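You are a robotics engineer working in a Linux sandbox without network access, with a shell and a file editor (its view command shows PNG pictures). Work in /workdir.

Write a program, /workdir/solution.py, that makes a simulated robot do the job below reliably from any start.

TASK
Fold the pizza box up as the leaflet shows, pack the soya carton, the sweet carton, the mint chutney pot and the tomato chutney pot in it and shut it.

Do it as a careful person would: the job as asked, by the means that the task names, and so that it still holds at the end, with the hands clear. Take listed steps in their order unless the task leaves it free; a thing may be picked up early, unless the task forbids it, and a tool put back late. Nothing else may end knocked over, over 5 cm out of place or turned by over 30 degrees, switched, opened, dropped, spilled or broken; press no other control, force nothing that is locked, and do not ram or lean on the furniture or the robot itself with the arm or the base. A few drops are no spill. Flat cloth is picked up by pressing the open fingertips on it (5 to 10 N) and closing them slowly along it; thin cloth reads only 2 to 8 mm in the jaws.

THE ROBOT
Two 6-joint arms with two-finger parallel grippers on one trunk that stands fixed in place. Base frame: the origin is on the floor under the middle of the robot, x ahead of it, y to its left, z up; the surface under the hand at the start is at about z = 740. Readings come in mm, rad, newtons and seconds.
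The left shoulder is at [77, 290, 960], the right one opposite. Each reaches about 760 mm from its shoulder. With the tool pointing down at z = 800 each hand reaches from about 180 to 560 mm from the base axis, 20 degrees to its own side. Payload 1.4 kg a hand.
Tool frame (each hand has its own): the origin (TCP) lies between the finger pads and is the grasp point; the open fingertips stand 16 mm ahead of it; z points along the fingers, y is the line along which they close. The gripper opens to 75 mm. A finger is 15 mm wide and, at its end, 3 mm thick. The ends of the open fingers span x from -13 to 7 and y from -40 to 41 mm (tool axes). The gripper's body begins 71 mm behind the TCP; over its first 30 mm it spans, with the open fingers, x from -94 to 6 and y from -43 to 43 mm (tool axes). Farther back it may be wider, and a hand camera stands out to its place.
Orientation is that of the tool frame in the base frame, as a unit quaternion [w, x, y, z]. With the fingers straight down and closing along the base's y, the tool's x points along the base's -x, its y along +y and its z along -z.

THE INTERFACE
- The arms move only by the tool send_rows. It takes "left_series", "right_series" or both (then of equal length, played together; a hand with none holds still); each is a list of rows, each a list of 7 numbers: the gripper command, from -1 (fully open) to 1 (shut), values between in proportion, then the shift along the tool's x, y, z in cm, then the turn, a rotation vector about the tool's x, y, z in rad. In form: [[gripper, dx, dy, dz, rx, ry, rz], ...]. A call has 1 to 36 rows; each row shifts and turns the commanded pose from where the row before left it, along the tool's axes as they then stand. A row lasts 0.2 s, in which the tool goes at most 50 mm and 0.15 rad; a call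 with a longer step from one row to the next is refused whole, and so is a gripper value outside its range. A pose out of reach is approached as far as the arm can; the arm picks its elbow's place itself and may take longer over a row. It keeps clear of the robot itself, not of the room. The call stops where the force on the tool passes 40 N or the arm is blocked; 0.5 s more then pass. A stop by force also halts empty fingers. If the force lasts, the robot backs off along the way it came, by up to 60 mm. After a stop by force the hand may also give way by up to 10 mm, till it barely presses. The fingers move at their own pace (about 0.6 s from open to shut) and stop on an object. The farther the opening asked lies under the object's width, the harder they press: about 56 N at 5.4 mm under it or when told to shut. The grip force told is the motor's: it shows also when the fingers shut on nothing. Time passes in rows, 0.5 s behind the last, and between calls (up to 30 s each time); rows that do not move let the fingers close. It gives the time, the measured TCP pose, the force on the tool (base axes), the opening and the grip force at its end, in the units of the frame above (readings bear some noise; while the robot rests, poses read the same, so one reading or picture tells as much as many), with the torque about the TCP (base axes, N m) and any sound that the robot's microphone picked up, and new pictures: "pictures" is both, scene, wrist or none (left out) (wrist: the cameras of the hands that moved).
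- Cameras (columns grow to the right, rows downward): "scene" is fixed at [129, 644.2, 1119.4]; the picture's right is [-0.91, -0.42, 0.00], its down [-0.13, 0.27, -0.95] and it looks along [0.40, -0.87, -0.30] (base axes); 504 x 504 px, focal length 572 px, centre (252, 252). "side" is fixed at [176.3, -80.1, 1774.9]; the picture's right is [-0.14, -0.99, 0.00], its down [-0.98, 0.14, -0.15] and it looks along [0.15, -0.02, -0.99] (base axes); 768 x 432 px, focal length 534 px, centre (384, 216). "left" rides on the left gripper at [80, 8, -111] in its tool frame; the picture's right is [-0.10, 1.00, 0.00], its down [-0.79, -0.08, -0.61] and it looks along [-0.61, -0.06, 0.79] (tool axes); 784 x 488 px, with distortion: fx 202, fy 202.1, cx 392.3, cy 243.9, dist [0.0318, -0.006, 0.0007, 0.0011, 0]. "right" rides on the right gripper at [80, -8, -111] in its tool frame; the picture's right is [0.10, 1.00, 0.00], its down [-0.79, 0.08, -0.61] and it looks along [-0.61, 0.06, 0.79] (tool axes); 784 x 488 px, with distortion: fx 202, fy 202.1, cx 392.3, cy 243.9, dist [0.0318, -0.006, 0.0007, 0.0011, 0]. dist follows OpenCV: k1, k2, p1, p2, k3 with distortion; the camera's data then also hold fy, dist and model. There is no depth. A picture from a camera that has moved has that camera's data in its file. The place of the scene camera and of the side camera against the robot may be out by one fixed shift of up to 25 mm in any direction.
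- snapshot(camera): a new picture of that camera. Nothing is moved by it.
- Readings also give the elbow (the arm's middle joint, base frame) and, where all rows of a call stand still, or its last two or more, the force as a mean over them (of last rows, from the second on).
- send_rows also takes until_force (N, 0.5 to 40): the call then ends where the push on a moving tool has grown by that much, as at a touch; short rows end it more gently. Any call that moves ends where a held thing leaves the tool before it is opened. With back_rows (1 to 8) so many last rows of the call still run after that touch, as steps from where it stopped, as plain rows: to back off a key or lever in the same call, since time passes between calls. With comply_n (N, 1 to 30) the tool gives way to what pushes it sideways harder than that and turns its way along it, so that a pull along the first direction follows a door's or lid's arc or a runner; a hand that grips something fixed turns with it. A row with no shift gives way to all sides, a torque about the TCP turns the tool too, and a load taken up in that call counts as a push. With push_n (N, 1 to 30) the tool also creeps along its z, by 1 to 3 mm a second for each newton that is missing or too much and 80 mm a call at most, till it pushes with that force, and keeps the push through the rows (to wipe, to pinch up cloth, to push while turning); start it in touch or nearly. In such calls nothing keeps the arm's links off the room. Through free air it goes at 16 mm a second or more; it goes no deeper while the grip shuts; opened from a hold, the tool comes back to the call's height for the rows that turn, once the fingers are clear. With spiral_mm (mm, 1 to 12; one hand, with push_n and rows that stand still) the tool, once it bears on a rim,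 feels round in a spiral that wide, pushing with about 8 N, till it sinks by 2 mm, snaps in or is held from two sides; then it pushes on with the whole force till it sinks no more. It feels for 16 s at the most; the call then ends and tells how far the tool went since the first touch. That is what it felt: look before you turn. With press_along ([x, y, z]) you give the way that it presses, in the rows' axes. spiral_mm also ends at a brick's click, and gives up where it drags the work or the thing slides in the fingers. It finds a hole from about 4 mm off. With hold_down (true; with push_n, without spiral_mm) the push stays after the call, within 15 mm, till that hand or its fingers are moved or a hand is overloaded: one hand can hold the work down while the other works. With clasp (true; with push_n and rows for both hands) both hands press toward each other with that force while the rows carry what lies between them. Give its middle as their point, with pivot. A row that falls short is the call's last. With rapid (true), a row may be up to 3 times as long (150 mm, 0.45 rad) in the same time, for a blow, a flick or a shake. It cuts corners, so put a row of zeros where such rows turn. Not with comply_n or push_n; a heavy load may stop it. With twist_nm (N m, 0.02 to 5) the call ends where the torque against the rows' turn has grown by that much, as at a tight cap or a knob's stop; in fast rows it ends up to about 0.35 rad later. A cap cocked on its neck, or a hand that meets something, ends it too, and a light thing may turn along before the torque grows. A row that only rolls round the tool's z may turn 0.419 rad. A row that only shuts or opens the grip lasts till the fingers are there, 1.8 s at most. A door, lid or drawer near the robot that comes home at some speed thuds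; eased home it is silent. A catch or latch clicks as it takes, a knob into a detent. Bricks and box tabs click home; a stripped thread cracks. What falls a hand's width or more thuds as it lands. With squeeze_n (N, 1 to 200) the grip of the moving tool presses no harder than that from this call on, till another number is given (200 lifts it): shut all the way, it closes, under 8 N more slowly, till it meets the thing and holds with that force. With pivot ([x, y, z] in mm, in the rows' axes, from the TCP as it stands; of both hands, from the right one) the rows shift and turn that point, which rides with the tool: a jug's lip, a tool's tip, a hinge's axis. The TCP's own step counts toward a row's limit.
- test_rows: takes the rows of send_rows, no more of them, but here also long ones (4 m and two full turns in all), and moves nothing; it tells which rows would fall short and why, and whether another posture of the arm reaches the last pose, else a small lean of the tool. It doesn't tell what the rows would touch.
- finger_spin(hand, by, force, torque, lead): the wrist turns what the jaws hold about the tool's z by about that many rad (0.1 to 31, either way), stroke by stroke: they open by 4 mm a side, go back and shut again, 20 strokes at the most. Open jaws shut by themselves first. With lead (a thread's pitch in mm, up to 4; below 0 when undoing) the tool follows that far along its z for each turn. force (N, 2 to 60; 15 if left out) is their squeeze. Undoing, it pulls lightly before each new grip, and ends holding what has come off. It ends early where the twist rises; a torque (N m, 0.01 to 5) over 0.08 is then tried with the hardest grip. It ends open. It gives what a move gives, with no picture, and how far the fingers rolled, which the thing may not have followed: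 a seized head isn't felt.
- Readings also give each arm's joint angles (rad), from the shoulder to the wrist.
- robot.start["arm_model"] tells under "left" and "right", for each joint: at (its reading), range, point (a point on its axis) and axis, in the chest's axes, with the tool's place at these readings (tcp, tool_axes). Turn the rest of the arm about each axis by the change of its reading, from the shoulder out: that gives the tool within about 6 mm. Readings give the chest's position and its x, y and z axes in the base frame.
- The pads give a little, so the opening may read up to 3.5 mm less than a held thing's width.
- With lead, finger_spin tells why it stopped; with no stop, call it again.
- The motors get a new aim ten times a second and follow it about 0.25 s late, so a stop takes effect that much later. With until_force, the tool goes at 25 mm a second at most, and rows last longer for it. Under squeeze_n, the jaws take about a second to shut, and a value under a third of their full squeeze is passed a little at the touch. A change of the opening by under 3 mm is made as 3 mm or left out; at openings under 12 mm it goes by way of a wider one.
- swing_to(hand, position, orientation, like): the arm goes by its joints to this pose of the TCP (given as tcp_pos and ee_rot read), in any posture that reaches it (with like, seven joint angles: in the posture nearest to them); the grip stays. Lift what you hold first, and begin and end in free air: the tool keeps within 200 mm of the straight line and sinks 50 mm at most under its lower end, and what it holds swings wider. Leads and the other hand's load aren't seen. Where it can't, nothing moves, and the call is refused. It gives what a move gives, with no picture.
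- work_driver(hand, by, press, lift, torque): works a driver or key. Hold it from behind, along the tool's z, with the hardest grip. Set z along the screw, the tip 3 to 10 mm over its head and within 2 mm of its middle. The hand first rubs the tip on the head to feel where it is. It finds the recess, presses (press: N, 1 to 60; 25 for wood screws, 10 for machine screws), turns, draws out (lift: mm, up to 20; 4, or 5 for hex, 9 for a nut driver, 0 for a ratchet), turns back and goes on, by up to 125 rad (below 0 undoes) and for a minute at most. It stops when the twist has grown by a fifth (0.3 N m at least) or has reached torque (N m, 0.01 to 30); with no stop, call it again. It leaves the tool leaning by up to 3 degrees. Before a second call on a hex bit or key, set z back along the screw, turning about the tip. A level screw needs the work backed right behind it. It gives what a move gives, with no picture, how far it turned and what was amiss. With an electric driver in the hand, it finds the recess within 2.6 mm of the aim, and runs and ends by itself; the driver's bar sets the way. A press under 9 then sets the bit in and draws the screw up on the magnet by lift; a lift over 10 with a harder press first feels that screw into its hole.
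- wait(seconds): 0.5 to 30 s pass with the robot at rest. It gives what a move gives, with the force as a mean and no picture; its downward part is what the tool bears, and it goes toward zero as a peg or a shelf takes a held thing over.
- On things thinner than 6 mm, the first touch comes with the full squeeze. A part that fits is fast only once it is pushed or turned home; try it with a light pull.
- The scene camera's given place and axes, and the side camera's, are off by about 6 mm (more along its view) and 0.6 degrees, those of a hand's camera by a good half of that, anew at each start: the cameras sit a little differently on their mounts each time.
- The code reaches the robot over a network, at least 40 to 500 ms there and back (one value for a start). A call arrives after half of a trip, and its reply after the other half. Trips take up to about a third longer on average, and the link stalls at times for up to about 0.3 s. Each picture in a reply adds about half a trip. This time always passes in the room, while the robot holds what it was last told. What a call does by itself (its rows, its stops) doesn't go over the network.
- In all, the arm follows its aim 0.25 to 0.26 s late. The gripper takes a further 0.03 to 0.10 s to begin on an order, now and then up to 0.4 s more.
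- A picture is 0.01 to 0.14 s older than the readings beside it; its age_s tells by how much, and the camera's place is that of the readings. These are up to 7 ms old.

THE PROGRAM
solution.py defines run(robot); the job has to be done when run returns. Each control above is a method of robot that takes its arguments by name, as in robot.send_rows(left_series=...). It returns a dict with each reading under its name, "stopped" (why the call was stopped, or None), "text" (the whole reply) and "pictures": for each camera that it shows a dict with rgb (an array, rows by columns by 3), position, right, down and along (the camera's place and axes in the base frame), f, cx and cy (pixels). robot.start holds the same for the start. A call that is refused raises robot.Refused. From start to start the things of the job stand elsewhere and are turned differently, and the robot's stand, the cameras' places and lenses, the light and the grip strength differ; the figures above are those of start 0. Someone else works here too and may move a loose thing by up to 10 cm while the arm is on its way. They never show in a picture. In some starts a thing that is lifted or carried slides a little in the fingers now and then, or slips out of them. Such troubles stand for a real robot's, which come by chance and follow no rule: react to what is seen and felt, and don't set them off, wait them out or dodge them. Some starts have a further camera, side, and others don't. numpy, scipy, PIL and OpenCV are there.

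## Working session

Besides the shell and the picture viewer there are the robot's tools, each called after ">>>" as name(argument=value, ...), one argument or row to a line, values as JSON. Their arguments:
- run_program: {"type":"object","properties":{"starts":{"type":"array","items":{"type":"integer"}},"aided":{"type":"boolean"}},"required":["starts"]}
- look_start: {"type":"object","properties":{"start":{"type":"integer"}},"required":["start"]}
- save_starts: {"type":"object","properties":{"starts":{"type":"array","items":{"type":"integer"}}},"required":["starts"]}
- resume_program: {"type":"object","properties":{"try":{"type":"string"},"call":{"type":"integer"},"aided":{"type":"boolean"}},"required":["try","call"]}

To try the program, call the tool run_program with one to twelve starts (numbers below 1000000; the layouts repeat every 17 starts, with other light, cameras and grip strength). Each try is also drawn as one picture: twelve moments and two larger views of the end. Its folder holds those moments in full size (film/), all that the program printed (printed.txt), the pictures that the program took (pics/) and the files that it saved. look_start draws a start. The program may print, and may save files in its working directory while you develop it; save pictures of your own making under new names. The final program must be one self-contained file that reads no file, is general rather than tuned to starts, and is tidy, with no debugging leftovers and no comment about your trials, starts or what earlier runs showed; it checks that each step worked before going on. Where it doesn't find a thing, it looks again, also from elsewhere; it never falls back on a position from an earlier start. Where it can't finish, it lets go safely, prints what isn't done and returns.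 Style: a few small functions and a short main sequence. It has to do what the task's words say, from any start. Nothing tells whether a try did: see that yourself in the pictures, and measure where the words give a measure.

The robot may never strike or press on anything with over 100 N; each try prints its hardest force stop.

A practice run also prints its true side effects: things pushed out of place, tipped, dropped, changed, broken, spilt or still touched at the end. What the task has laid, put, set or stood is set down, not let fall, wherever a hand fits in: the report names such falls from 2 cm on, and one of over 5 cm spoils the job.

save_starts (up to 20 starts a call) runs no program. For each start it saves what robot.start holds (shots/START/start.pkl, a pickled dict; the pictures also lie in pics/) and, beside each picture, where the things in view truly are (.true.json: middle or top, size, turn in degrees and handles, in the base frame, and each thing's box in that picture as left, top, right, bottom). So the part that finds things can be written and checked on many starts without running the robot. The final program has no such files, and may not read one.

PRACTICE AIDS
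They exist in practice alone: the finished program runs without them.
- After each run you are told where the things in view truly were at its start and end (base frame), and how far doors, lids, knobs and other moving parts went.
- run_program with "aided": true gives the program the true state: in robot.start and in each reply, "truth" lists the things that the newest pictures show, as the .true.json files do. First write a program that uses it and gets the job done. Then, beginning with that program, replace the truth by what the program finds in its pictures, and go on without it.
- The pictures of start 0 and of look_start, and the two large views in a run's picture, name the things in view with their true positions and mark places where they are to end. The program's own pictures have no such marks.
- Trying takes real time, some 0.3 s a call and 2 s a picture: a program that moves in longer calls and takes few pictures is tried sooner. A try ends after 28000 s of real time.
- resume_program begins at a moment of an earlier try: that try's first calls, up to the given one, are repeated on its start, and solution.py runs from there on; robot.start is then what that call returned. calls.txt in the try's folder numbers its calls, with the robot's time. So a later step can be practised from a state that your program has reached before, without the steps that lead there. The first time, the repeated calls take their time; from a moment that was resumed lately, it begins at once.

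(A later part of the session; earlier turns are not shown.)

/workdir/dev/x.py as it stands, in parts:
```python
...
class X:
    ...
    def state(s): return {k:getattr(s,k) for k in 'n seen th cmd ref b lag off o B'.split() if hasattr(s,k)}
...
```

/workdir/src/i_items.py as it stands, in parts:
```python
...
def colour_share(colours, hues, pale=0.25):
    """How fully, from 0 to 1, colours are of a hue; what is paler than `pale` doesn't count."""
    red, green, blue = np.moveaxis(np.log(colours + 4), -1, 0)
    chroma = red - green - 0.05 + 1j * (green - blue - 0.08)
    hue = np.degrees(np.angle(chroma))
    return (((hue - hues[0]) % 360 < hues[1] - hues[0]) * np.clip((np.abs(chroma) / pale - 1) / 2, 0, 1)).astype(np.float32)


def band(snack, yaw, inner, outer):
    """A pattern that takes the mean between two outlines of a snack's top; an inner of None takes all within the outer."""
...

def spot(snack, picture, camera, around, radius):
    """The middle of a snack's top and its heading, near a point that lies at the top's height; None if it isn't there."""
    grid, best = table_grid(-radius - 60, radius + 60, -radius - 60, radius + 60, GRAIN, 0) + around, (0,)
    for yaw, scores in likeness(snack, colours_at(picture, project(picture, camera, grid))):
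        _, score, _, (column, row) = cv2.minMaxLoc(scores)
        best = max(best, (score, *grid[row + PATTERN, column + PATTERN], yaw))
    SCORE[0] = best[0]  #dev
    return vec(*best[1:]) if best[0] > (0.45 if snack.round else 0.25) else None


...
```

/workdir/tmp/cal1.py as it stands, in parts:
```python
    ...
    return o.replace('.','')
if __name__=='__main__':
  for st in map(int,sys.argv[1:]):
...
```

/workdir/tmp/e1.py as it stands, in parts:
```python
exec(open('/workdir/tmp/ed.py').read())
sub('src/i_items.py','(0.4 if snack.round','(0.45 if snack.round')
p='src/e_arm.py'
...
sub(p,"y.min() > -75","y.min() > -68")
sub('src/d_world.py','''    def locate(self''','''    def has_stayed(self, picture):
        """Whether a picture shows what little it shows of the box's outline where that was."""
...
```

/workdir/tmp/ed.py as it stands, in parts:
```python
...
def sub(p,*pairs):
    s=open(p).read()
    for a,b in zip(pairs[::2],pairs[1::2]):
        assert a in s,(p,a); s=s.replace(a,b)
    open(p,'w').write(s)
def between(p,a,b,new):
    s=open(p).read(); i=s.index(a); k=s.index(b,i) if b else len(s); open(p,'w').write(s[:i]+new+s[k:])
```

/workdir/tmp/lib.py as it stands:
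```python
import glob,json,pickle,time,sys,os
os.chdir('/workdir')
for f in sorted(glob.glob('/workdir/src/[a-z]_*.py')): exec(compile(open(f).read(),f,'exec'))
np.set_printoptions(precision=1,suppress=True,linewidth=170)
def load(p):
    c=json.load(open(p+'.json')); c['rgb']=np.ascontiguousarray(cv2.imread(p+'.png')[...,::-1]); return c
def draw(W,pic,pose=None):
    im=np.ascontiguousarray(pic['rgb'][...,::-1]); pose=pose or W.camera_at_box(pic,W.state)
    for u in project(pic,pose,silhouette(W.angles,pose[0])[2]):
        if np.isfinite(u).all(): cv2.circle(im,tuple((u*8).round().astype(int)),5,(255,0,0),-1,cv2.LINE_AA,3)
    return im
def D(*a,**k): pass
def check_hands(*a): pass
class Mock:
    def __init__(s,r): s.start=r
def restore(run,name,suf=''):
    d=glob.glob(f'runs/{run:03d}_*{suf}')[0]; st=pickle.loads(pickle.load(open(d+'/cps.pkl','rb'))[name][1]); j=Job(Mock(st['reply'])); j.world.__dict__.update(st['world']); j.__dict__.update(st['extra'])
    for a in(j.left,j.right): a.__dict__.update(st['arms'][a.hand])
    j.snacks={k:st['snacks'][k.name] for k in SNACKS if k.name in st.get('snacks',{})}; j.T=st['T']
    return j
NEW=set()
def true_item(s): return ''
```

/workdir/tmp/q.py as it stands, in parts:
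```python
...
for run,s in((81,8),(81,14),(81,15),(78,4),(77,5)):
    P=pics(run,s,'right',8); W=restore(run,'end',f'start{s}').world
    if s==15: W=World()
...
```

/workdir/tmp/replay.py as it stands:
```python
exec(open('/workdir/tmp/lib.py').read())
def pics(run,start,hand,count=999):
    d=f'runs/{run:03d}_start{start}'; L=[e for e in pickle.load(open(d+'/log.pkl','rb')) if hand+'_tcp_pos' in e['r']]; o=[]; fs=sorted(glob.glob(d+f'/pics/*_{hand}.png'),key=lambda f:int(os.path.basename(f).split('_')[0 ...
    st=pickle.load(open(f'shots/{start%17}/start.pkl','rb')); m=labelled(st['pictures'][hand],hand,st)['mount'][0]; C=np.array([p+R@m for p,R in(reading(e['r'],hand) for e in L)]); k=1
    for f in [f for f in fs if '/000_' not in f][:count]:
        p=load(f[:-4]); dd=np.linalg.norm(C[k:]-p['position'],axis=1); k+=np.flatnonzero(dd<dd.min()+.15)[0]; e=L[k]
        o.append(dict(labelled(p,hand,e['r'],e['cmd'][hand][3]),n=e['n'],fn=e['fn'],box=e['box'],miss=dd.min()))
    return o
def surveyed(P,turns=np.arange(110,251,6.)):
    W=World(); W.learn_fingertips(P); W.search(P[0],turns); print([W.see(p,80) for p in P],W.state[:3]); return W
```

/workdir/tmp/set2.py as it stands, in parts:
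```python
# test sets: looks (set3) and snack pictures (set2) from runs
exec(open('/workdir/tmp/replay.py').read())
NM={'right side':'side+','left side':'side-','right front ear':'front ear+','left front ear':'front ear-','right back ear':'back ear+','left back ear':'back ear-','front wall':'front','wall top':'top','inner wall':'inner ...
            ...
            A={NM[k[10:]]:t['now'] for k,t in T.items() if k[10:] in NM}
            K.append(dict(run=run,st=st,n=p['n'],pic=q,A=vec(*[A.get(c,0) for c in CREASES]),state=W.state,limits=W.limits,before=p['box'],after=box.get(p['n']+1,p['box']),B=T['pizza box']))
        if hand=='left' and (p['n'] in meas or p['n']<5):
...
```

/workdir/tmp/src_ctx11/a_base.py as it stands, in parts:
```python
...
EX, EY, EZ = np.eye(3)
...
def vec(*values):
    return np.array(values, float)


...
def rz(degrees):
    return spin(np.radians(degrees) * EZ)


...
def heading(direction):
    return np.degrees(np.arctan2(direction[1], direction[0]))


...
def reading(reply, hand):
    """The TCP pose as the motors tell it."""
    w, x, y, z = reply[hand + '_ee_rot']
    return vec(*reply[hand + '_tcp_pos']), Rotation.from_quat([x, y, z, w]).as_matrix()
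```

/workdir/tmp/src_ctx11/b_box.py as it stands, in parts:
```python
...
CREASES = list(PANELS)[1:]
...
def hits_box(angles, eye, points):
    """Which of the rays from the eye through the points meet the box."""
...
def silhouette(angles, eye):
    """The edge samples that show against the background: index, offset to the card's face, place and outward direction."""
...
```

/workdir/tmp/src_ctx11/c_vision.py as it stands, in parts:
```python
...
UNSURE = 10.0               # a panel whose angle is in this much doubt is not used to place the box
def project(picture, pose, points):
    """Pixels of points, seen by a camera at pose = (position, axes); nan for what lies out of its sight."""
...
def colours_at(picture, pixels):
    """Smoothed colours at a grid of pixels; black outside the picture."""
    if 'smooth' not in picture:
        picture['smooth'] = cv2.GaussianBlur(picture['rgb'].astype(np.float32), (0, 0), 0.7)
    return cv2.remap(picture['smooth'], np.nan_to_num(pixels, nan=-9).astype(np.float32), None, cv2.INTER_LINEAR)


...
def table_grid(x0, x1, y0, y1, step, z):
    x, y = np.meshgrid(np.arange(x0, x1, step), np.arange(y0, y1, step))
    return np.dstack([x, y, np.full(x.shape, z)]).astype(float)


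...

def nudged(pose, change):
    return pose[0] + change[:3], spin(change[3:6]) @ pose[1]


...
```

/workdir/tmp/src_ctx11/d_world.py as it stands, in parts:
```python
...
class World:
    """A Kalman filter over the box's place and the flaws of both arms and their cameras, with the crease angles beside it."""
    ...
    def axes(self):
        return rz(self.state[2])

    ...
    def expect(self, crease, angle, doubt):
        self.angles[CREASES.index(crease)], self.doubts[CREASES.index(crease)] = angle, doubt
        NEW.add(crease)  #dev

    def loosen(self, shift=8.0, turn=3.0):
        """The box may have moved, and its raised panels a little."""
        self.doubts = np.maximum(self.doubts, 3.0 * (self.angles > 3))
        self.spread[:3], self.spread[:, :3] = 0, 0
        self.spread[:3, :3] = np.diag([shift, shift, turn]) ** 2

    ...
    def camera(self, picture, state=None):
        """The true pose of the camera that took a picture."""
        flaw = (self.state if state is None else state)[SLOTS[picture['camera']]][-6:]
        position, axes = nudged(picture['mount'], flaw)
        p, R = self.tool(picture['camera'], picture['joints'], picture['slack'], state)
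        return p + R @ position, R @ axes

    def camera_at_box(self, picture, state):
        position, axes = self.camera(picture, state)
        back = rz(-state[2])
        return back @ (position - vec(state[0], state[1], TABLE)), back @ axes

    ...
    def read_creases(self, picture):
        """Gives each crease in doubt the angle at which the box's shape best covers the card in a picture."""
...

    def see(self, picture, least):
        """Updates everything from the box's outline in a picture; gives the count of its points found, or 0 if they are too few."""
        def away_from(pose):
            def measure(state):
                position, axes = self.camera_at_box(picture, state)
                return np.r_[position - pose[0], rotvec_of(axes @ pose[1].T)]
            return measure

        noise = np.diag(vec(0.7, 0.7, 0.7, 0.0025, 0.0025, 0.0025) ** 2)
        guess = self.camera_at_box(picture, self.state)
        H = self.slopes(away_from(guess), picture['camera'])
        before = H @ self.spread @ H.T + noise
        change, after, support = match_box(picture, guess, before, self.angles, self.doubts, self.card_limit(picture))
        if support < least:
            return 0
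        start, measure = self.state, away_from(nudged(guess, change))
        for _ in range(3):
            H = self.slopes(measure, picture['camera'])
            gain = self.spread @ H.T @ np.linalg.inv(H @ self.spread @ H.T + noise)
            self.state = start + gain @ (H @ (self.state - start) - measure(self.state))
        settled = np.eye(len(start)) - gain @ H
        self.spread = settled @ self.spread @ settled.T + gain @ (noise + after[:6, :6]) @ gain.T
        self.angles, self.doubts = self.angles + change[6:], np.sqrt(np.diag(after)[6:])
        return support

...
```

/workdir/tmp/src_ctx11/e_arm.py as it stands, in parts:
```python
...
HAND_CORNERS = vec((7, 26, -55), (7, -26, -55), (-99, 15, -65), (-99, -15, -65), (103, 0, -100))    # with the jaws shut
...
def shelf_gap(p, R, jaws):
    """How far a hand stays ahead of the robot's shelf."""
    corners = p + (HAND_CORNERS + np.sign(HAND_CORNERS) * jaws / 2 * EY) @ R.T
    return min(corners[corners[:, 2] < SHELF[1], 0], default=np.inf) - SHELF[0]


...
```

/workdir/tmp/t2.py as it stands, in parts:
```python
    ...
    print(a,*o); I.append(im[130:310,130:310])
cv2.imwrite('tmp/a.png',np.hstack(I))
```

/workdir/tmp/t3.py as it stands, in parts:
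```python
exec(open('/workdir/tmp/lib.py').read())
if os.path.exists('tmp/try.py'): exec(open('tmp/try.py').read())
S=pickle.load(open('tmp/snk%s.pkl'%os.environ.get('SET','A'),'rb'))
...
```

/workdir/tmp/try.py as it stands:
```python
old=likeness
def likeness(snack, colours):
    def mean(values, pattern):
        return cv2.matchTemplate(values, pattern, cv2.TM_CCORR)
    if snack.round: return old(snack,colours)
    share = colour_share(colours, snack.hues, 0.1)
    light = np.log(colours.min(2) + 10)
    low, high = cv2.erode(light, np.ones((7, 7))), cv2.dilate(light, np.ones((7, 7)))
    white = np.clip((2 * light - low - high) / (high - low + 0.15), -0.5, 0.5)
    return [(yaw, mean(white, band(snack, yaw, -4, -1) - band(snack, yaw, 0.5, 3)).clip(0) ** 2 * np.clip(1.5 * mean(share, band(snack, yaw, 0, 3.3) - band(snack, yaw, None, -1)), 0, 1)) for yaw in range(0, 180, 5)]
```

```bash
cd /workdir && python3 - <<'E'
exec(open('/workdir/tmp/ed.py').read())
between('src/i_items.py',"    if snack.round:\n        ridge","\n\ndef spot",'''    light = np.log(colours.min(2) + 10)
    if snack.round:
        ridge = cv2.morphologyEx(light, cv2.MORPH_TOPHAT, cv2.getStructuringElement(cv2.MORPH_ELLIPSE, (7, 7)))
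        rim = mean(np.clip(ridge / 0.2, 0, 1), band(snack, 0, 0, 2.5) - band(snack, 0, -5, -2.5))
        return [(0, rim * np.clip(1.5 * mean(colour_share(colours, snack.hues, 0.08), band(snack, 0, None, -1)), 0, 1))]
    white = np.clip((light - cv2.erode(light, np.ones((9, 9))) - 0.15) / 0.4, 0, 1) * (1 - colour_share(colours, (0, 360), 0.2))
    share = colour_share(colours, snack.hues, 0.15)
    return [(yaw, mean(white, band(snack, yaw, -4, -1) - band(snack, yaw, 1, 4)).clip(0) ** 2
             * np.clip(2 * mean(share, band(snack, yaw, 0, 3.3)), 0, 1)) for yaw in range(0, 180, 5)]
''')
sub('src/i_items.py',"else 0.25)","else 0.3)")
E
rm tmp/try.py
cat > tmp/t5.py <<'E'
exec(open('/workdir/tmp/lib.py').read())
if os.path.exists('tmp/try.py'): exec(open('tmp/try.py').read())
import collections
K=pickle.load(open('tmp/look%s.pkl'%os.environ.get('SET','A'),'rb')); R=collections.defaultdict(list); prev=None
def world(e):
    W=World(); W.state=e['state'].copy(); W.state[:3]=e['after']; W.spread[:]=0; W.limits=e['limits']; W.angles=e['A'].copy(); W.doubts[:]=1; W.loosen(3,1); return W
def picture(e): return dict(e['pic'],rgb=cv2.imdecode(e['pic']['jpg'],1))
if __name__=='__main__':
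  for e in K:
    if prev and (prev['run'],prev['st'])==(e['run'],e['st']):
        ch=[c for c,a,b in zip(CREASES,e['A'],prev['A']) if abs(a-b)>3 and a>20 and any(c.startswith(w) for w in sys.argv[1:]) and (b<30 or c[0] in 'wf' and c!='front' and 'ear' not in c) and e['A'][CREASES.index('lid')]<30 ]
        if ch:
            W=world(e); p=picture(e)
            for c in ch: W.expect(c,*{'front':(35,15),'back':(30,13)}.get(c,(65,26) if 'ear' in c else (58,24)))
            W.see(p,58); W.read_creases(p); first=W.angles.copy(); W.see(p,58)
            for c in ch: i=CREASES.index(c); R[c].append('%d:%d:%d %.0f%+.0f%+.0f'%(e['run'],e['st'],e['n'],e['A'][i],first[i]-e['A'][i],W.angles[i]-e['A'][i]))
    prev=e
  for c in R: print(c,'|'.join(x if os.environ.get('ID') else x.split()[1] for x in R[c]))
E
time ID=1 python3 tmp/t5.py wing flap;  python3 tmp/t5.py side front back
```

```text
wing- 83:10:402 85+2+1|83:2:382 72+0+1|83:2:404 85-1+1|83:3:425 86+1+1|83:5:392 89-2+1|83:7:352 85+2+1|84:1:328 91+2+1|84:11:407 89+1+1|84:12:381 80+1+2|84:12:406 91-1+1|84:13:322 91+2+1|84:14:436 85-31-31|84:4:375 88+2+1
wing+ 83:10:435 88-0+2|83:2:445 82+2+4|83:3:458 83-2+4|83:5:461 84-0+3|83:7:387 82-1+2|83:7:407 90+0+2|84:1:359 87+0+4|84:11:447 82-1+2|84:12:439 82+2+4|84:13:358 82-1+3|84:14:436 65+4+1|84:4:423 80-2+4|84:4:449 87+0+3
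flap 83:10:461 81+0+1|83:10:480 90-3+1|83:2:479 83-2+1|83:2:501 92-2+2|83:3:489 82-2+1|83:3:506 88-1+3|83:5:492 85-1+1|83:5:508 90-3+1|83:7:436 84+0+1|83:7:453 92+1+1|84:1:395 83+1+1|84:1:416 89-2+1|84:11:482 84-66-65|84:11:506 89-71-70|84:11:1120 83-20-5|84:12:473 84-0+3|84:13:388 88-1+2|84:4:481 87+0+1
side- 80-2+0|80+1+1|81-3-0|81-3-0|80+1+0|82+2+1|81-3-1|82-1-0|81-0+0|81+0+0|82-4-0|80+1+1|81-0-0|81-0+0|81+0-0|80+1+0|80+1+0
side+ 76+2+2|80+25+2|80+0+1|75+3+1|82-1+1|73+2+2|54+4+2|57-3+1|57-3+1|72+3+2|82+2+1|77+1+1|81-0+1|54+3+1|82-0+1|76+2+1|78-0+1
back ear+ 80-2+0|83-5-1|86-11-4|82-1-0|86-11-5|92-4-3|80+1+1|87-6-0|85-10-2|82-4-1|82+2+3|86-5-2|86-6-2|84-0+0|87-12-4|82-4-1|83-5-2
back ear- 86-2-0|88-4-2|90-8-4|89+1-0|91-4-3|83-5-4|93-3-0|91-4-0|81-6-2|87-6-2|96+0+2|85-7-2|94-7-3|79-4-1|85-10-3|92-5-2|88-1-1
front ear+ 83-5-2|85-7-2|86-8-4|82-1-1|82-7-2|85-4-1|83-5-2|86-8-1|85-1-2|84-3-1|86-8-4|79-4-2|81-12-8|84-3-1|86-8-3|84-3-1|81-3-0
front ear- 94-10-2|95-5-1|92-17-11|95-11-1|97-4-1|87-6-1|91-7-3|99-6+1|93-6+2|91-10-2|95-11-4|97-4-0|96-12-4|99-12-0|95-8-2|92-8-2|96-6+1
front 43+2+0|44+1+0|42+0+0|44-2-1|42+6+1|44-2-0|43+5+1|44+1+1|43-4-0|41+1+0|44-2-0|41+4-0|43+2+1|43-1-0|43+5+1|43+5+0|41+1-1
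back 22+2+1|23+1+1|25+2+1|24-0+0
real	1m26.768s
user	1m34.097s
sys	0m0.431s
```

```bash
cd /workdir && cat > tmp/try.py <<'E'
def sharpness(picture, pose, angles):
    """How much of the box's outline, at these crease angles, runs along sharp edges in a picture."""
    _, _, points, outward = silhouette(angles, pose[0])
    across = np.log(colours_at(picture, project(picture, pose, points[:, None] + np.arange(-3, 2.1)[:, None] * outward[:, None])) + 10)
    return np.sum(np.clip(np.ptp(across, 1).max(1) / 0.2, 0, 1) - 0.7)

def read_creases(self, picture):
    patch, pose = table_grid(-260, 260, -300, 420, 4, 0), self.camera_at_box(picture, self.state)
    votes = self.votes(picture, self.origin + patch @ self.axes.T).ravel()
    rays, votes = patch.reshape(-1, 3)[votes != 0], votes[votes != 0]
    for i in np.flatnonzero(self.doubts >= UNSURE):
        tries = np.arange(max(0, self.angles[i] - 2.5 * self.doubts[i]), self.angles[i] + 2.5 * self.doubts[i], 3.0)
        shapes = [np.where(np.arange(len(CREASES)) == i, angle, self.angles) for angle in tries]
        a=vec(*[votes[hits_box(shape, pose[0], rays)].sum() for shape in shapes]); b=vec(*[sharpness(picture, pose, shape) for shape in shapes])
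        if os.environ.get('V'): print(CREASES[i],tries[::2].astype(int),'\n',(a-a.max())[::2].astype(int),'\n',(b-b.max())[::2].astype(int))
        scores = a+float(os.environ.get('K',40))*b
        self.angles[i], self.doubts[i] = tries[np.argmax(scores - ((tries - self.angles[i]) / self.doubts[i]) ** 2)], 4.0
World.read_creases=read_creases
E
python3 tmp/t5.py wing flap side front back
```

```text
side- 80+1+0|80+4+1|81-3-0|81+0-0|80+1+0|82+2+1|81-3-1|82-1-0|81-0+0|81+0+0|82-0-0|80+1+1|81-0-0|81-0+0|81+0-0|80+1+0|80+1+0
side+ 76+2+2|80+37+41|80+0+1|75+3+1|82-1+1|73+2+2|54+4+2|57+39+42|57-3+1|72+3+2|82+2+1|77+4+1|81-0+1|54-0+1|82+2+1|76+2+1|78+3+1
back ear+ 80+34+34|83+28+28|86+28+28|82+29+29|86+31+31|92+22+22|80+34+32|87+27+25|85+29+29|82+26+24|82+41+41|86+25+23|86+28+27|84+27+27|87+27+27|82+29+29|83+34+34
back ear- 86+32+31|88+20+20|90+24+24|89+25+25|91+20+20|83+34+34|93+18+10|91+20+18|81+30+29|87+27+27|96+18+18|85+26+26|94+26+26|79+32+32|85+26+26|92+19+19|88+23+23
front ear+ 83+25+25|85+23+18|86+25+25|82+26+26|82+29+29|85+20+5|83+37+37|86+25+25|85+26+26|84+21+11|86+25+25|79+29+29|81+30+30|84+21+21|86+28+28|84+24+21|81+27+27
front ear- 94+20+20|95+16+16|92+22+22|95+16+16|97+14+8|87+27+27|91+23+23|99+21+20|93+21+21|91+20+11|95+19+19|97+14+8|96+18+18|99+12+12|95+16+9|92+20+19|96+15+15
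front 43+2+0|44+1+0|42+0+0|44-2-1|42+6+1|44-2-0|43-1+1|44+1+1|43-1-0|41-2-0|44-2-0|41+4-0|43+2+1|43-1-0|43+5+1|43-1-0|41+1-1
wing- 85+2+1|72-2+1|85+2+1|86+1+1|89+4+4|85+2+1|91+2+1|89+4+1|80+1+2|91+11+2|91+2+1|85-34-34|88+2+1
wing+ 88+12+2|82+20+16|83+13+6|84+15+5|82+17+2|90+9+2|87+9+5|82+17+3|82+17+4|82+14+5|65+25+8|80+19+5|87+12+4
flap 81+0+1|90+18+23|83+25+31|92+19+23|82+26+30|88+20+20|85+23+29|90+18+24|84+0+1|92+7+1|83+25+31|89+19+24|84+27+30|89+19+24|83-2-4|84+30+31|88+20+25|87+27+28
back 22+2+1|23+1+1|25-1+1|24-0+0
```

```bash
cd /workdir && sed -i 's|/ 0.2, 0, 1) - 0.7)|/ 0.15, 0, 1) - 1)|' tmp/try.py && python3 tmp/t5.py wing flap side front back; cat > tmp/t6.py <<'E'
__name__='x'; exec(open('/workdir/tmp/t5.py').read())
for a in sys.argv[1:]:
    run,st,n,c=a.split(':'); e=[e for e in K if (e['run'],e['st'],e['n'])==(int(run),int(st),int(n))][0]; W=world(e); p=picture(e); W.expect(c,58,24); W.see(p,58); W.read_creases(p)
E
V=1 python3 tmp/t6.py 84:11:482:flap 84:11:506:flap
```

```text
side- 80+1+0|80+4+1|81-3-0|81+0-0|80+1+0|82+2+1|81-3-1|82-1-0|81-0+0|81+0+0|82-0-0|80+1+1|81-0-0|81-0+0|81+0-0|80+1+0|80+1+0
side+ 76+2+2|80+1+1|80+0+1|75+3+1|82-1+1|73+2+2|54+4+2|57-3+1|57-3+1|72+3+2|82+2+1|77+1+1|81-0+1|54+3+1|82-0+1|76+2+1|78+3+1
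back ear+ 80-2+0|83-5-1|86-5-3|82-1-0|86-11-5|92-4-3|80+1+1|87-6-0|85-7-1|82-4-1|82+2+3|86-5-2|86-6-2|84-0+0|87-12-4|82-4-1|83-5-2
back ear- 86-2-0|88-4-2|90-8-4|89+1-0|91-7-3|83-5-4|93-3-0|91-4-0|81-6-2|87-6-2|96+0+2|85-7-2|94-7-3|79-4-1|85-10-3|92-5-2|88-1-1
front ear+ 83-5-2|85-7-2|86-8-4|82-1-0|82-7-2|85-4-1|83-5-2|86-5-1|85-1-2|84-3-1|86-8-4|79-4-2|81-12-8|84-3-0|86-8-3|84-3-1|81-3-0
front ear- 94-10-2|95-5-1|92-8-3|95-2-0|97-4-1|87-6-1|91-4-3|99-6+1|93-6+2|91-10-2|95-11-4|97-4-0|96-12-4|99+0+1|95-8-2|92-8-2|96-6+1
front 43+2+0|44+1+0|42+0+0|44-2-1|42+6+1|44-2-0|43-1+1|44+1+1|43-4-0|41+1+0|44-2-0|41+4-0|43+2+1|43-1-0|43+5+1|43+5+0|41+1-1
wing- 85+2+1|72-2+1|85-1+1|86+1+1|89+4+4|85+2+1|91+2+1|89+1+1|80+1+2|91-1+1|91+2+1|85-34-34|88+2+1
wing+ 88-0+2|82+2+4|83+7+6|84-0+3|82+2+2|90+0+2|87+3+5|82+5+3|82+2+4|82+5+4|65+31+31|80+1+4|87+0+3
flap 81+0+1|90+0+1|83-2+1|92-2+2|82-2+1|88-1+3|85-1+1|90-3+1|84+0+1|92+1+1|83+1+1|89-2+1|84-3+1|89-2+1|83-2-4|84-0+3|88-1+2|87-3+1
back 22+2+1|23+1+1|25-1+1|24-0+0
flap [  0   6  12  18  24  30  36  42  48  54  60  66  72  78  84  90  96 102 108 114] 
 [  -8  -12  -14    0   -7  -20  -22  -27  -45  -63  -85 -108 -136 -165 -198 -273 -311 -345 -346 -345] 
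 [-26 -26 -26 -26 -27 -27 -26 -26 -26 -26 -26 -24 -21 -15   0  -1  -9  -2   0   0]
flap [  0   6  12  18  24  30  36  42  48  54  60  66  72  78  84  90  96 102 108 114] 
 [  -7  -10  -11    0  -18  -20  -20  -26  -45  -60  -84 -112 -141 -167 -200 -268 -306 -340 -340 -339] 
 [-27 -28 -28 -28 -28 -28 -27 -27 -27 -27 -27 -26 -24 -19  -9   0   0  -2   0   0]
```

```bash
cd /workdir && python3 - <<'E'
exec(open('/workdir/tmp/ed.py').read())
sub('src/c_vision.py',"def nudged(",'''def blurred_outline(picture, pose, angles):
    """How many samples of the box's outline, at these crease angles, find no sharp edge in a picture."""
    _, _, points, outward = silhouette(angles, pose[0])
    across = colours_at(picture, project(picture, pose, points[:, None] + np.arange(-3, 2.1)[:, None] * outward[:, None]))
    return np.clip(1 - np.ptp(np.log(across + 10), 1).max(1) / 0.15, 0, 1).sum()


def nudged(''')
between('src/d_world.py',"    def read_creases","    def see(",'''    def read_creases(self, picture):
        """Gives each crease in doubt the angle at which the box's shape best covers the card in a picture and ends at sharp edges."""
        patch, pose = table_grid(-260, 260, -300, 420, 4, 0), self.camera_at_box(picture, self.state)
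        votes = self.votes(picture, self.origin + patch @ self.axes.T).ravel()
        rays, votes = patch.reshape(-1, 3)[votes != 0], votes[votes != 0]
        for i in np.flatnonzero(self.doubts >= UNSURE):
            tries = np.arange(max(0, self.angles[i] - 2.5 * self.doubts[i]), self.angles[i] + 2.5 * self.doubts[i], 3.0)
            shapes = np.where(np.arange(len(CREASES)) == i, tries[:, None], self.angles)
            scores = [votes[hits_box(shape, pose[0], rays)].sum() - 30 * blurred_outline(picture, pose, shape) for shape in shapes]
            self.angles[i], self.doubts[i] = tries[np.argmax(scores - ((tries - self.angles[i]) / self.doubts[i]) ** 2)], 4.0

''')
E
rm tmp/try.py; grep -m1 "out of reach" runs/084_start13/printed.txt; python3 - <<'E'
exec(open('/workdir/tmp/lib.py').read())
L=pickle.load(open('runs/084_start13/log.pkl','rb'))
for e in L:
    if 461<=e['n']<=465:
        p,R=e['cmd']['left'][0]; pr,Rr=reading(e['r'],'left'); print(e['n'],e['fn'],p,pr,heading(R[:,0]),R[:,2]*100,shelf_gap(p,R,66),shelf_gap(pr,Rr,66),[ (k,v) for k,v in e['r'].items() if 'reach' in k])
        if e['n']==464: print(p+(HAND_CORNERS + np.sign(HAND_CORNERS) * 66 / 2 * EY) @ R.T); print(pr+(HAND_CORNERS + np.sign(HAND_CORNERS) * 66 / 2 * EY) @ Rr.T)
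E
grep -h "would meet the robot" runs/*/printed.txt | cut -c1-200 | sed 's/.*would meet//' | sort | uniq -c
```

```text
  ## 464 left hand out of reach, approached as far as the arm can : row 3 (row 3: the arm would meet the robot's body; short by 9.0 mm and 0.0 rad)
461 ['send', 'travel', 'picture'] [372.  -24.2 935.9] [374.3 -25.  930.7] -171.80393813944698 [ 14.3 -45.9 -87.7] inf inf []
462 ['send', 'travel', 'picture'] [230.6 225.2 835.2] [233.5 224.7 837.2] 62.06889260166867 [-25.7 -44.4 -85.9] inf inf []
463 ['send', 'pick', 'pack_snack'] [227.5 219.6 800.1] [231.8 219.9 802.2] 62.595812115755606 [-27.  -43.7 -85.8] 1.3221426480404261 4.722361163992929 []
464 ['send', 'pick', 'pack_snack'] [226.3 220.5 772.1] [230.1 220.4 783.6] 62.46593103234259 [-27.2 -43.8 -85.7] 0.2980752413953667 3.2775982178330594 [('left hand out of reach, approached as far as the arm can', "row 3 (row 3: the arm would meet the robot's body; short by 9.0 mm and 0.0 rad)")]
[[295.8 221.6 813.6]
 [192.3 278.2 817.5]
 [246.8 150.7 877.1]
 [162.6 196.7 880.3]
 [294.3 342.6 804.7]]
[[299.2 221.7 825.8]
 [195.3 277.6 829.1]
 [250.1 150.1 888.4]
 [165.6 195.5 891.1]
 [297.  342.8 817.7]]
465 ['swing', 'pick', 'pack_snack'] [230.  220.4 783.7] [230.3 220.4 783.6] 62.67590107479313 [-26.1 -43.5 -86.2] 3.1938441662269383 3.4775982178330764 []
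      1  the robot's body; short by 3.0 mm and 0.0 rad; no clear posture reaches the last pose from here)
      1  the robot's body; short by 3.0 mm and 0.052 rad)
      1  the robot's body; short by 35.0 mm and 0.14 rad)
      1  the robot's body; short by 5.0 mm and 0.0 rad)
      1  the robot's body; short by 7.0 mm and 0.0 rad)
      1  the robot's body; short by 7.0 mm and 0.035 rad)
      1  the robot's body; short by 8.0 mm and 0.0 rad)
      2  the robot's body; short by 9.0 mm and 0.0 rad)
```

```bash
cd /workdir && X=zzz S=start14 W=130 ./sm 84 '' 2; X=zzz S=start8 W=130 ./sm 84 '' 2; python3 - <<'E'
import pickle,numpy as np
np.set_printoptions(precision=0,suppress=True)
for d in ('084_start14','084_start8','083_start2','083_start7','083_start10','083_start31'):
    L=pickle.load(open(f'/workdir/runs/{d}/log.pkl','rb')); last=None; o=[]
    for e in L:
        for t in e['r'].get('truth') or []:
            if t['name']=='towel' and (last is None or np.linalg.norm(np.array(t['centre'])-last)>12): last=np.array(t['centre']); o.append(f"{e['n']}:{last}"); tt=t
    print(d,*o)
print(tt)
E
```

```text
084_start14
10 survey 6 [411 -92 208] @427,-91,209|11 towel [677 -255 760] 2368 [698.0, -264.0, 763]|11 shove [-106 153] -119 140 [398 -147 181]|14 shoved [-3 -2 -1] @404,-161,187|17 L|23 survey 6 [388 -162 186]|33 survey 9 [395 -166 186]|33 joined [389 -167 185]|35 ==0 t120|36 towel [596 -377 760] 1723 [598.0, -385.0, 762]|43 towel grip 6 25 back=1|46 towel there 6 w-=-3 @416,-147,205|51 towel [638 -285 760] 2397 [662.0, -284.0, 757] lid=2 w-=-1|58 towel grip 7 25 back=0 w-=-2|61 towel there 7 back=1 w-=-1 @425,-138,214|66 towel [677 -258 760] 2360 [700.0, -257.0, 757] lid=1 w-=-0|67 ==1 t199|68 L|69 shove [-106 153] -123 130 [378 -190 188]|73 shoved [-2 2 -1] @384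,-199,197|76 L lid=-0 box(381,-199,2,197,1)|76 shove [106 153] 101 35 [372 -180 190]|82 shoved [-7 8 -1] back=0 lid=0 @390,-162,192|85 L|85 shove [90 -151] 1 35 [392 -179 185]|88 shoved [1 -0 0] @410,-168,189|91 L| ## stopped 102 row 12 (right hand): the force on the tool passed its limit at 40 N (the readin|103 MISHAP stopped in row 12 (right hand): the force on the tool passed its limit at 40 N (the readings are from after the stop); |112 L s-:1 near19|114 L|135 edge 1 43 0|146 edge 1 42 0 @408,-168,189|151 L s-:-1|165 edge 27 49 0 s-=11|181 peak 77/-3 89/-3 95/0 117/0 136/-2 138/-1 139/-1 139/0 140/0 142/0 12 fe-=-14 s-=142 be-=-14 @406,-168,188|185 L s-:82 fe-=-2 s-=81 be-=-2|200 edge 27 45 8 s+=33|213 MISHAP the right hand fell short s+=54 @408,-167,189|222 L s+:55|224 L|243 peak 89/-1 110/1 128/-2 142/-1 143/-1 146/-1 6 s+=135 be+=-1|247 L s+:75 fe+=-1 s+=73|248 ==2 t599|

084_start8
10 survey 6 [423 -54 222] @426,-42,225|11 towel [739 -227 760] 2197 [751.0, -218.0, 762]|11 shove [-106 153] -114 140 [402 -106 196]|16 shoved [0 -2 0] lid=1 @395,-139,214|19 L be-=1 @397,-141,214|19 shove [-106 153] -116 120 [381 -194 188]|22 shoved [-2 0 -0] @381,-204,199|25 L|25 shove [106 153] 101 40 [380 -180 190]|30 shoved [-4 6 -1] @381,-164,194|33 L|39 survey 6 [374 -185 190]|49 survey 9 [372 -164 192]|49 joined [370 -166 192]|51 ==0 t145|52 towel [598 -455 760] 1534 [583.0, -472.0, 761]|58 towel grip 4 25| ## stopped 60 row 13 (left hand): the force on the tool passed its limit at 40 N (the reading|61 MISHAP stopped in row 13 (left hand): the force on the tool passed its limit at 40 N (the readings are from after the stop); th|70 L @387,-144,219|72 towel [678 -315 760] 2465 [696.0, -312.0, 757]|85 towel grip 9 25|88 towel there 9 @402,-133,232|93 towel [739 -254 760] 2340 [750.0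, -248.0, 758]|94 ==1 t245|95 L|96 shove [-106 153] -106 140 [377 -189 204]|103 shoved [-1 -1 0] be-=-0 @389,-207,213|106 L|106 shove [-83 313] -145 125 [367 -213 190]|113 shoved [-2 -5 5] w-=1 @354,-211,194|116 L|116 shove [106 153] 63 40 [363 -179 189]|120 shoved [5 4 -1] back=0 @379,-176,190|123 L @381,-175,190|123 shove [90 -151] -0 35 [389 -185 183]|128 shoved [4 0 0] @404,-182,186|131 L|150 edge 27 55 8 s-=38|169 peak 80/-1 87/-1 104/2 119/2 132/2 133/2 133/2 133/3 134/3 135/3 12 fe-=-10 s-=140 be-=-10|173 L s-:81 fe-=-1 s-=80 be-=-1|189 edge 27 47 7 s+=33|205 peak 66/-4 77/-2 88/-2 95/1 110/1 129/-1 142/-2 143/-3 144/-3 145/-3 9 fe+=-11 s+=140 be+=-11|209 L s+:79 fe+=-1 s+=78 be+=-1|210 ==2 t469|
084_start14 11:[ 698. -264.  763.] 14:[ 598. -386.  762.] 44:[ 655. -378.  754.] 45:[ 662. -294.  756.] 59:[ 719. -286.  755.] 60:[ 698. -263.  761.] 73:[ 635. -337.  755.] 261:[ 618. -340.  754.] 410:[ 610. -325.  755.] 424:[ 567. -331.  756.]
084_start8 11:[ 751. -218.  762.] 16:[ 686. -354.  762.] 22:[ 606. -482.  761.] 40:[ 583. -472.  761.] 59:[ 640. -448.  755.] 60:[ 700. -310.  756.] 86:[ 742. -269.  758.] 87:[ 746. -253.  758.] 103:[ 685. -397.  757.] 113:[ 571. -489.  756.] 221:[ 578. -477.  756.] 384:[ 555. -429.  757.] 409:[ 531. -432.  755.] 452:[ 519. -433.  753.] 478:[ 532. -437.  754.] 511:[ 517. -441.  752.] 554:[ 501. -443.  752.] 577:[ 534. -440.  753.] 664:[ 514. -444.  751.] 690:[ 526. -440.  752.] 710:[ 503. -445.  751.]
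083_start2 11:[ 648. -214.  763.]
083_start7 11:[ 698. -414.  763.]
083_start10 11:[ 648. -414.  763.]
083_start31 11:[ 698. -264.  763.] 15:[ 599. -383.  762.] 50:[ 666. -298.  759.] 65:[ 687. -280.  758.] 85:[ 698. -275.  760.] 97:[ 625. -405.  760.] 109:[ 575. -404.  760.] 119:[ 610. -400.  759.] 228:[ 598. -393.  759.] 438:[ 573. -356.  758.] 484:[ 592. -409.  757.]
{'name': 'towel', 'centre': [592.0, -409.0, 757.0], 'corners': [[503.0, -441.0, 754.0], [622.0, -531.0, 754.0], [700.0, -413.0, 750.0], [592.0, -265.0, 741.0]], 'top_z': 800.0, 'own_corners': [[677.0, -394.0, 742.0], [625.0, -499.0, 741.0], [595.0, -505.0, 743.0], [592.0, -265.0, 741.0]], 'lies_open': 0.3}
```

View /workdir/runs/084_start14/film.png

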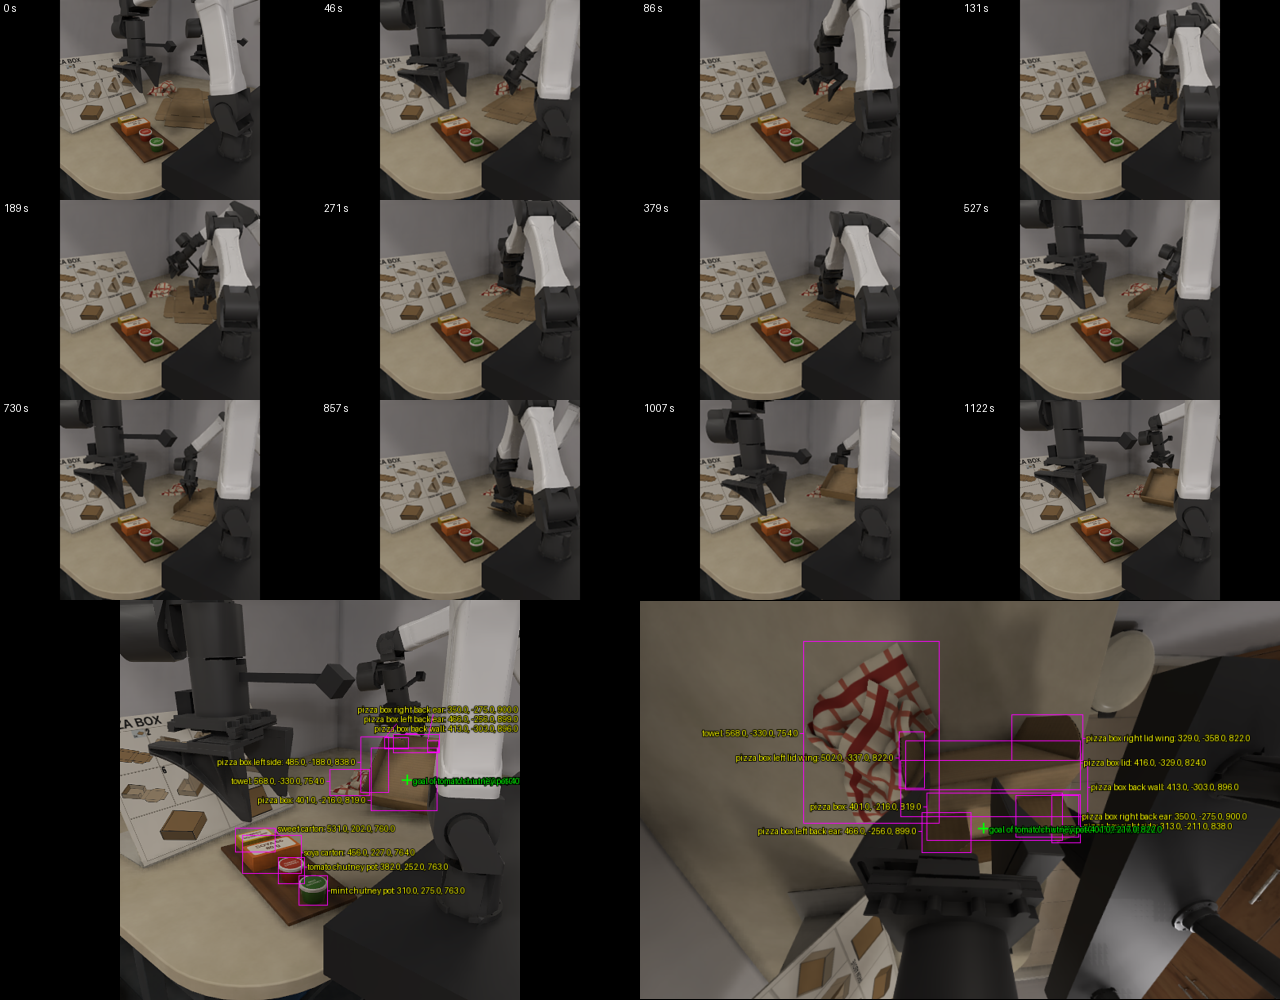

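```bash
cd /workdir && X=zzz S=start15 W=130 ./sm 81 '' 2;  X=zzz S=start15 W=130 ./sm 82 '' 2; cat > tmp/t7.py <<'E'
exec(open('/workdir/tmp/replay.py').read())
I=[];C={}
for a in sys.argv[1:]:
    run,s,n=map(int,a.split(':')); key=(run,s,'right')
    if key not in C: C[key]=pics(*key,40)
    p=min(C[key],key=lambda p:abs(p['n']-n)); W=restore(run,'end',f'start{s}').world
    L=pickle.load(open(f'runs/{run:03d}_start{s}/log.pkl','rb')); B=[t for e in L if e['n']<=p['n'] for t in e['r'].get('truth') or [] if t['name']=='pizza box'][-1]
    c=vec(*B['centre'])+rz(B['yaw'])@vec(-125,250,0); cam=W.camera(p); d=c-cam[0]; d/=np.linalg.norm(d); r=np.cross(d,EZ); r/=np.linalg.norm(r); dn=np.cross(d,r)
    x,y=np.meshgrid(np.arange(-130,130,.7),np.arange(-100,60,.7)); im=cv2.remap(p['rgb'],np.nan_to_num(project(p,cam,c+x[...,None]*r+y[...,None]*dn)).astype(np.float32),None,cv2.INTER_CUBIC)[...,::-1].copy()
    cv2.putText(im,f"{run}:{s}:{p['n']}",(4,16),0,.55,(0,255,255),1); I.append(im)
while len(I)%4: I.append(I[0]*0)
cv2.imwrite('tmp/a.png',np.vstack([np.hstack(I[i:i+4]) for i in range(0,len(I),4)]))
E
python3 tmp/t7.py 84:14:11 84:14:36 84:14:51 84:14:66 84:8:11 84:8:52 84:8:72 84:8:93 82:15:11 83:31:11 83:31:56 83:31:70
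```

```text
081_start15
16 shove [106 153] 176 140 [434 -239 46] @478,-81,192|20 shoved [10 16 11] @392,-129,206|23 L w-=1|23 shove [106 153] 180 140 [382 -260 58]|31 shoved [11 15 10] @318,-157,216|34 L|34 shove [106 153] 179 140 [345 -272 66]|38 shoved [19 7 10] @228,-179,224|41 blind 42 [312 -308 43]|41 MISHAP the box is out of sight|57 shove [-106 153] -95 140 [221 -239 197]|62 shoved [-2 -3 0] @249,-252,200|65 L|65 shove [83 313] 16 140 [232 -254 223]| ## 66 the right forearm leant on something, up to 50 N :| ## stopped 66 row 17 (right hand): the arm was blocked; the commanded pose is now the measure|66 MISHAP the right hand stopped in row 17 (right hand): the arm was blocked; the commanded pose is now the measured one| ## 71 the right forearm leant on something, up to 6 N :|82 shove [83 313] 16 140 [229 -250 223]| ## 83 the right forearm leant on something, up to 15 N :| ## 84 the right forearm leant on something, up to 41 N :| ## 84 hardest press of base, trunk or arm so far : 39 N| ## stopped 84 row 4 (right hand): the arm was blocked (forearm on something outs); the com|84 MISHAP the right hand stopped in row 4 (right hand): the arm was blocked (forearm on something outs); the commanded pose is now| ## 85 the right forearm leant on something, up to 6 N :| ## 85 hardest press of base, trunk or arm so far : 39 N| ## 86 the right forearm leant on something, up to 5 N :| ## 86 hardest press of base, trunk or arm so far : 39 N| ## 87 the right forearm leant on something, up to 6 N :| ## 87 hardest press of base, trunk or arm so far : 39 N| ## 88 the right forearm leant on something, up to 12 N :| ## 88 hardest press of base, trunk or arm so far : 39 N| ## 89 the right forearm leant on something, up to 11 N :| ## 89 hardest press of base, trunk or arm so far : 39 N|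 ## 90 the right forearm leant on something, up to 14 N :| ## 90 hardest press of base, trunk or arm so far : 39 N| ## stopped 90 row 2 (right hand): the arm was blocked; the commanded pose is now the measured|EXC Stopped('the right hand stopped in row 2 (right hand): the arm was blocked; the commanded pose is now the measured one') ['exp|90 end t=235|

082_start15
11 towel [701 -254 760] 1659 [698.0, -264.0, 763] @478,-81,192|11 shove [-90 -151] -95 125 [435 -203 189]|14 shoved [2 -2 0] @468,-206,192|17 L|17 shove [-106 153] 172 70 [387 -184 186]|20 shoved [-5 0 0] w-=1 @389,-180,188|23 L|38 ==0 t120|39 towel None 18 [622.0, -304.0, 758]|40 ==1 t124|41 L|42 shove [106 153] -7 10 [371 -178 189]|47 shoved [16 -3 -2] @405,-181,191|50 L|50 shove [-83 313] -159 25 [381 -179 186]|56 shoved [-7 0 -1] @391,-175,187|59 L|59 shove [106 153] -25 15 [373 -175 189]|63 shoved [15 -4 -2] @411,-176,190|66 L|79 edge 27 56 7 s-=38 @411,-178,190|96 peak 81/1 91/4 100/4 108/4 116/4 125/4 136/3 138/3 138/3 139/3 139/3 139/4 141/4 12 s-=141 fe-=-12 be-=-12|100 L s-:82 s-=81 fe-=-1 be-=-1|112 edge 27 51 8 s+=35|124 peak 61/-5 64/-4 80/-2 105/0 129/-1 142/-3 143/-3 144/-3 8 s+=139 fe+=-8 be+=-8|128 L s+:78 s+=77 fe+=-1 be+=-1|129 ==2 t305|
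```

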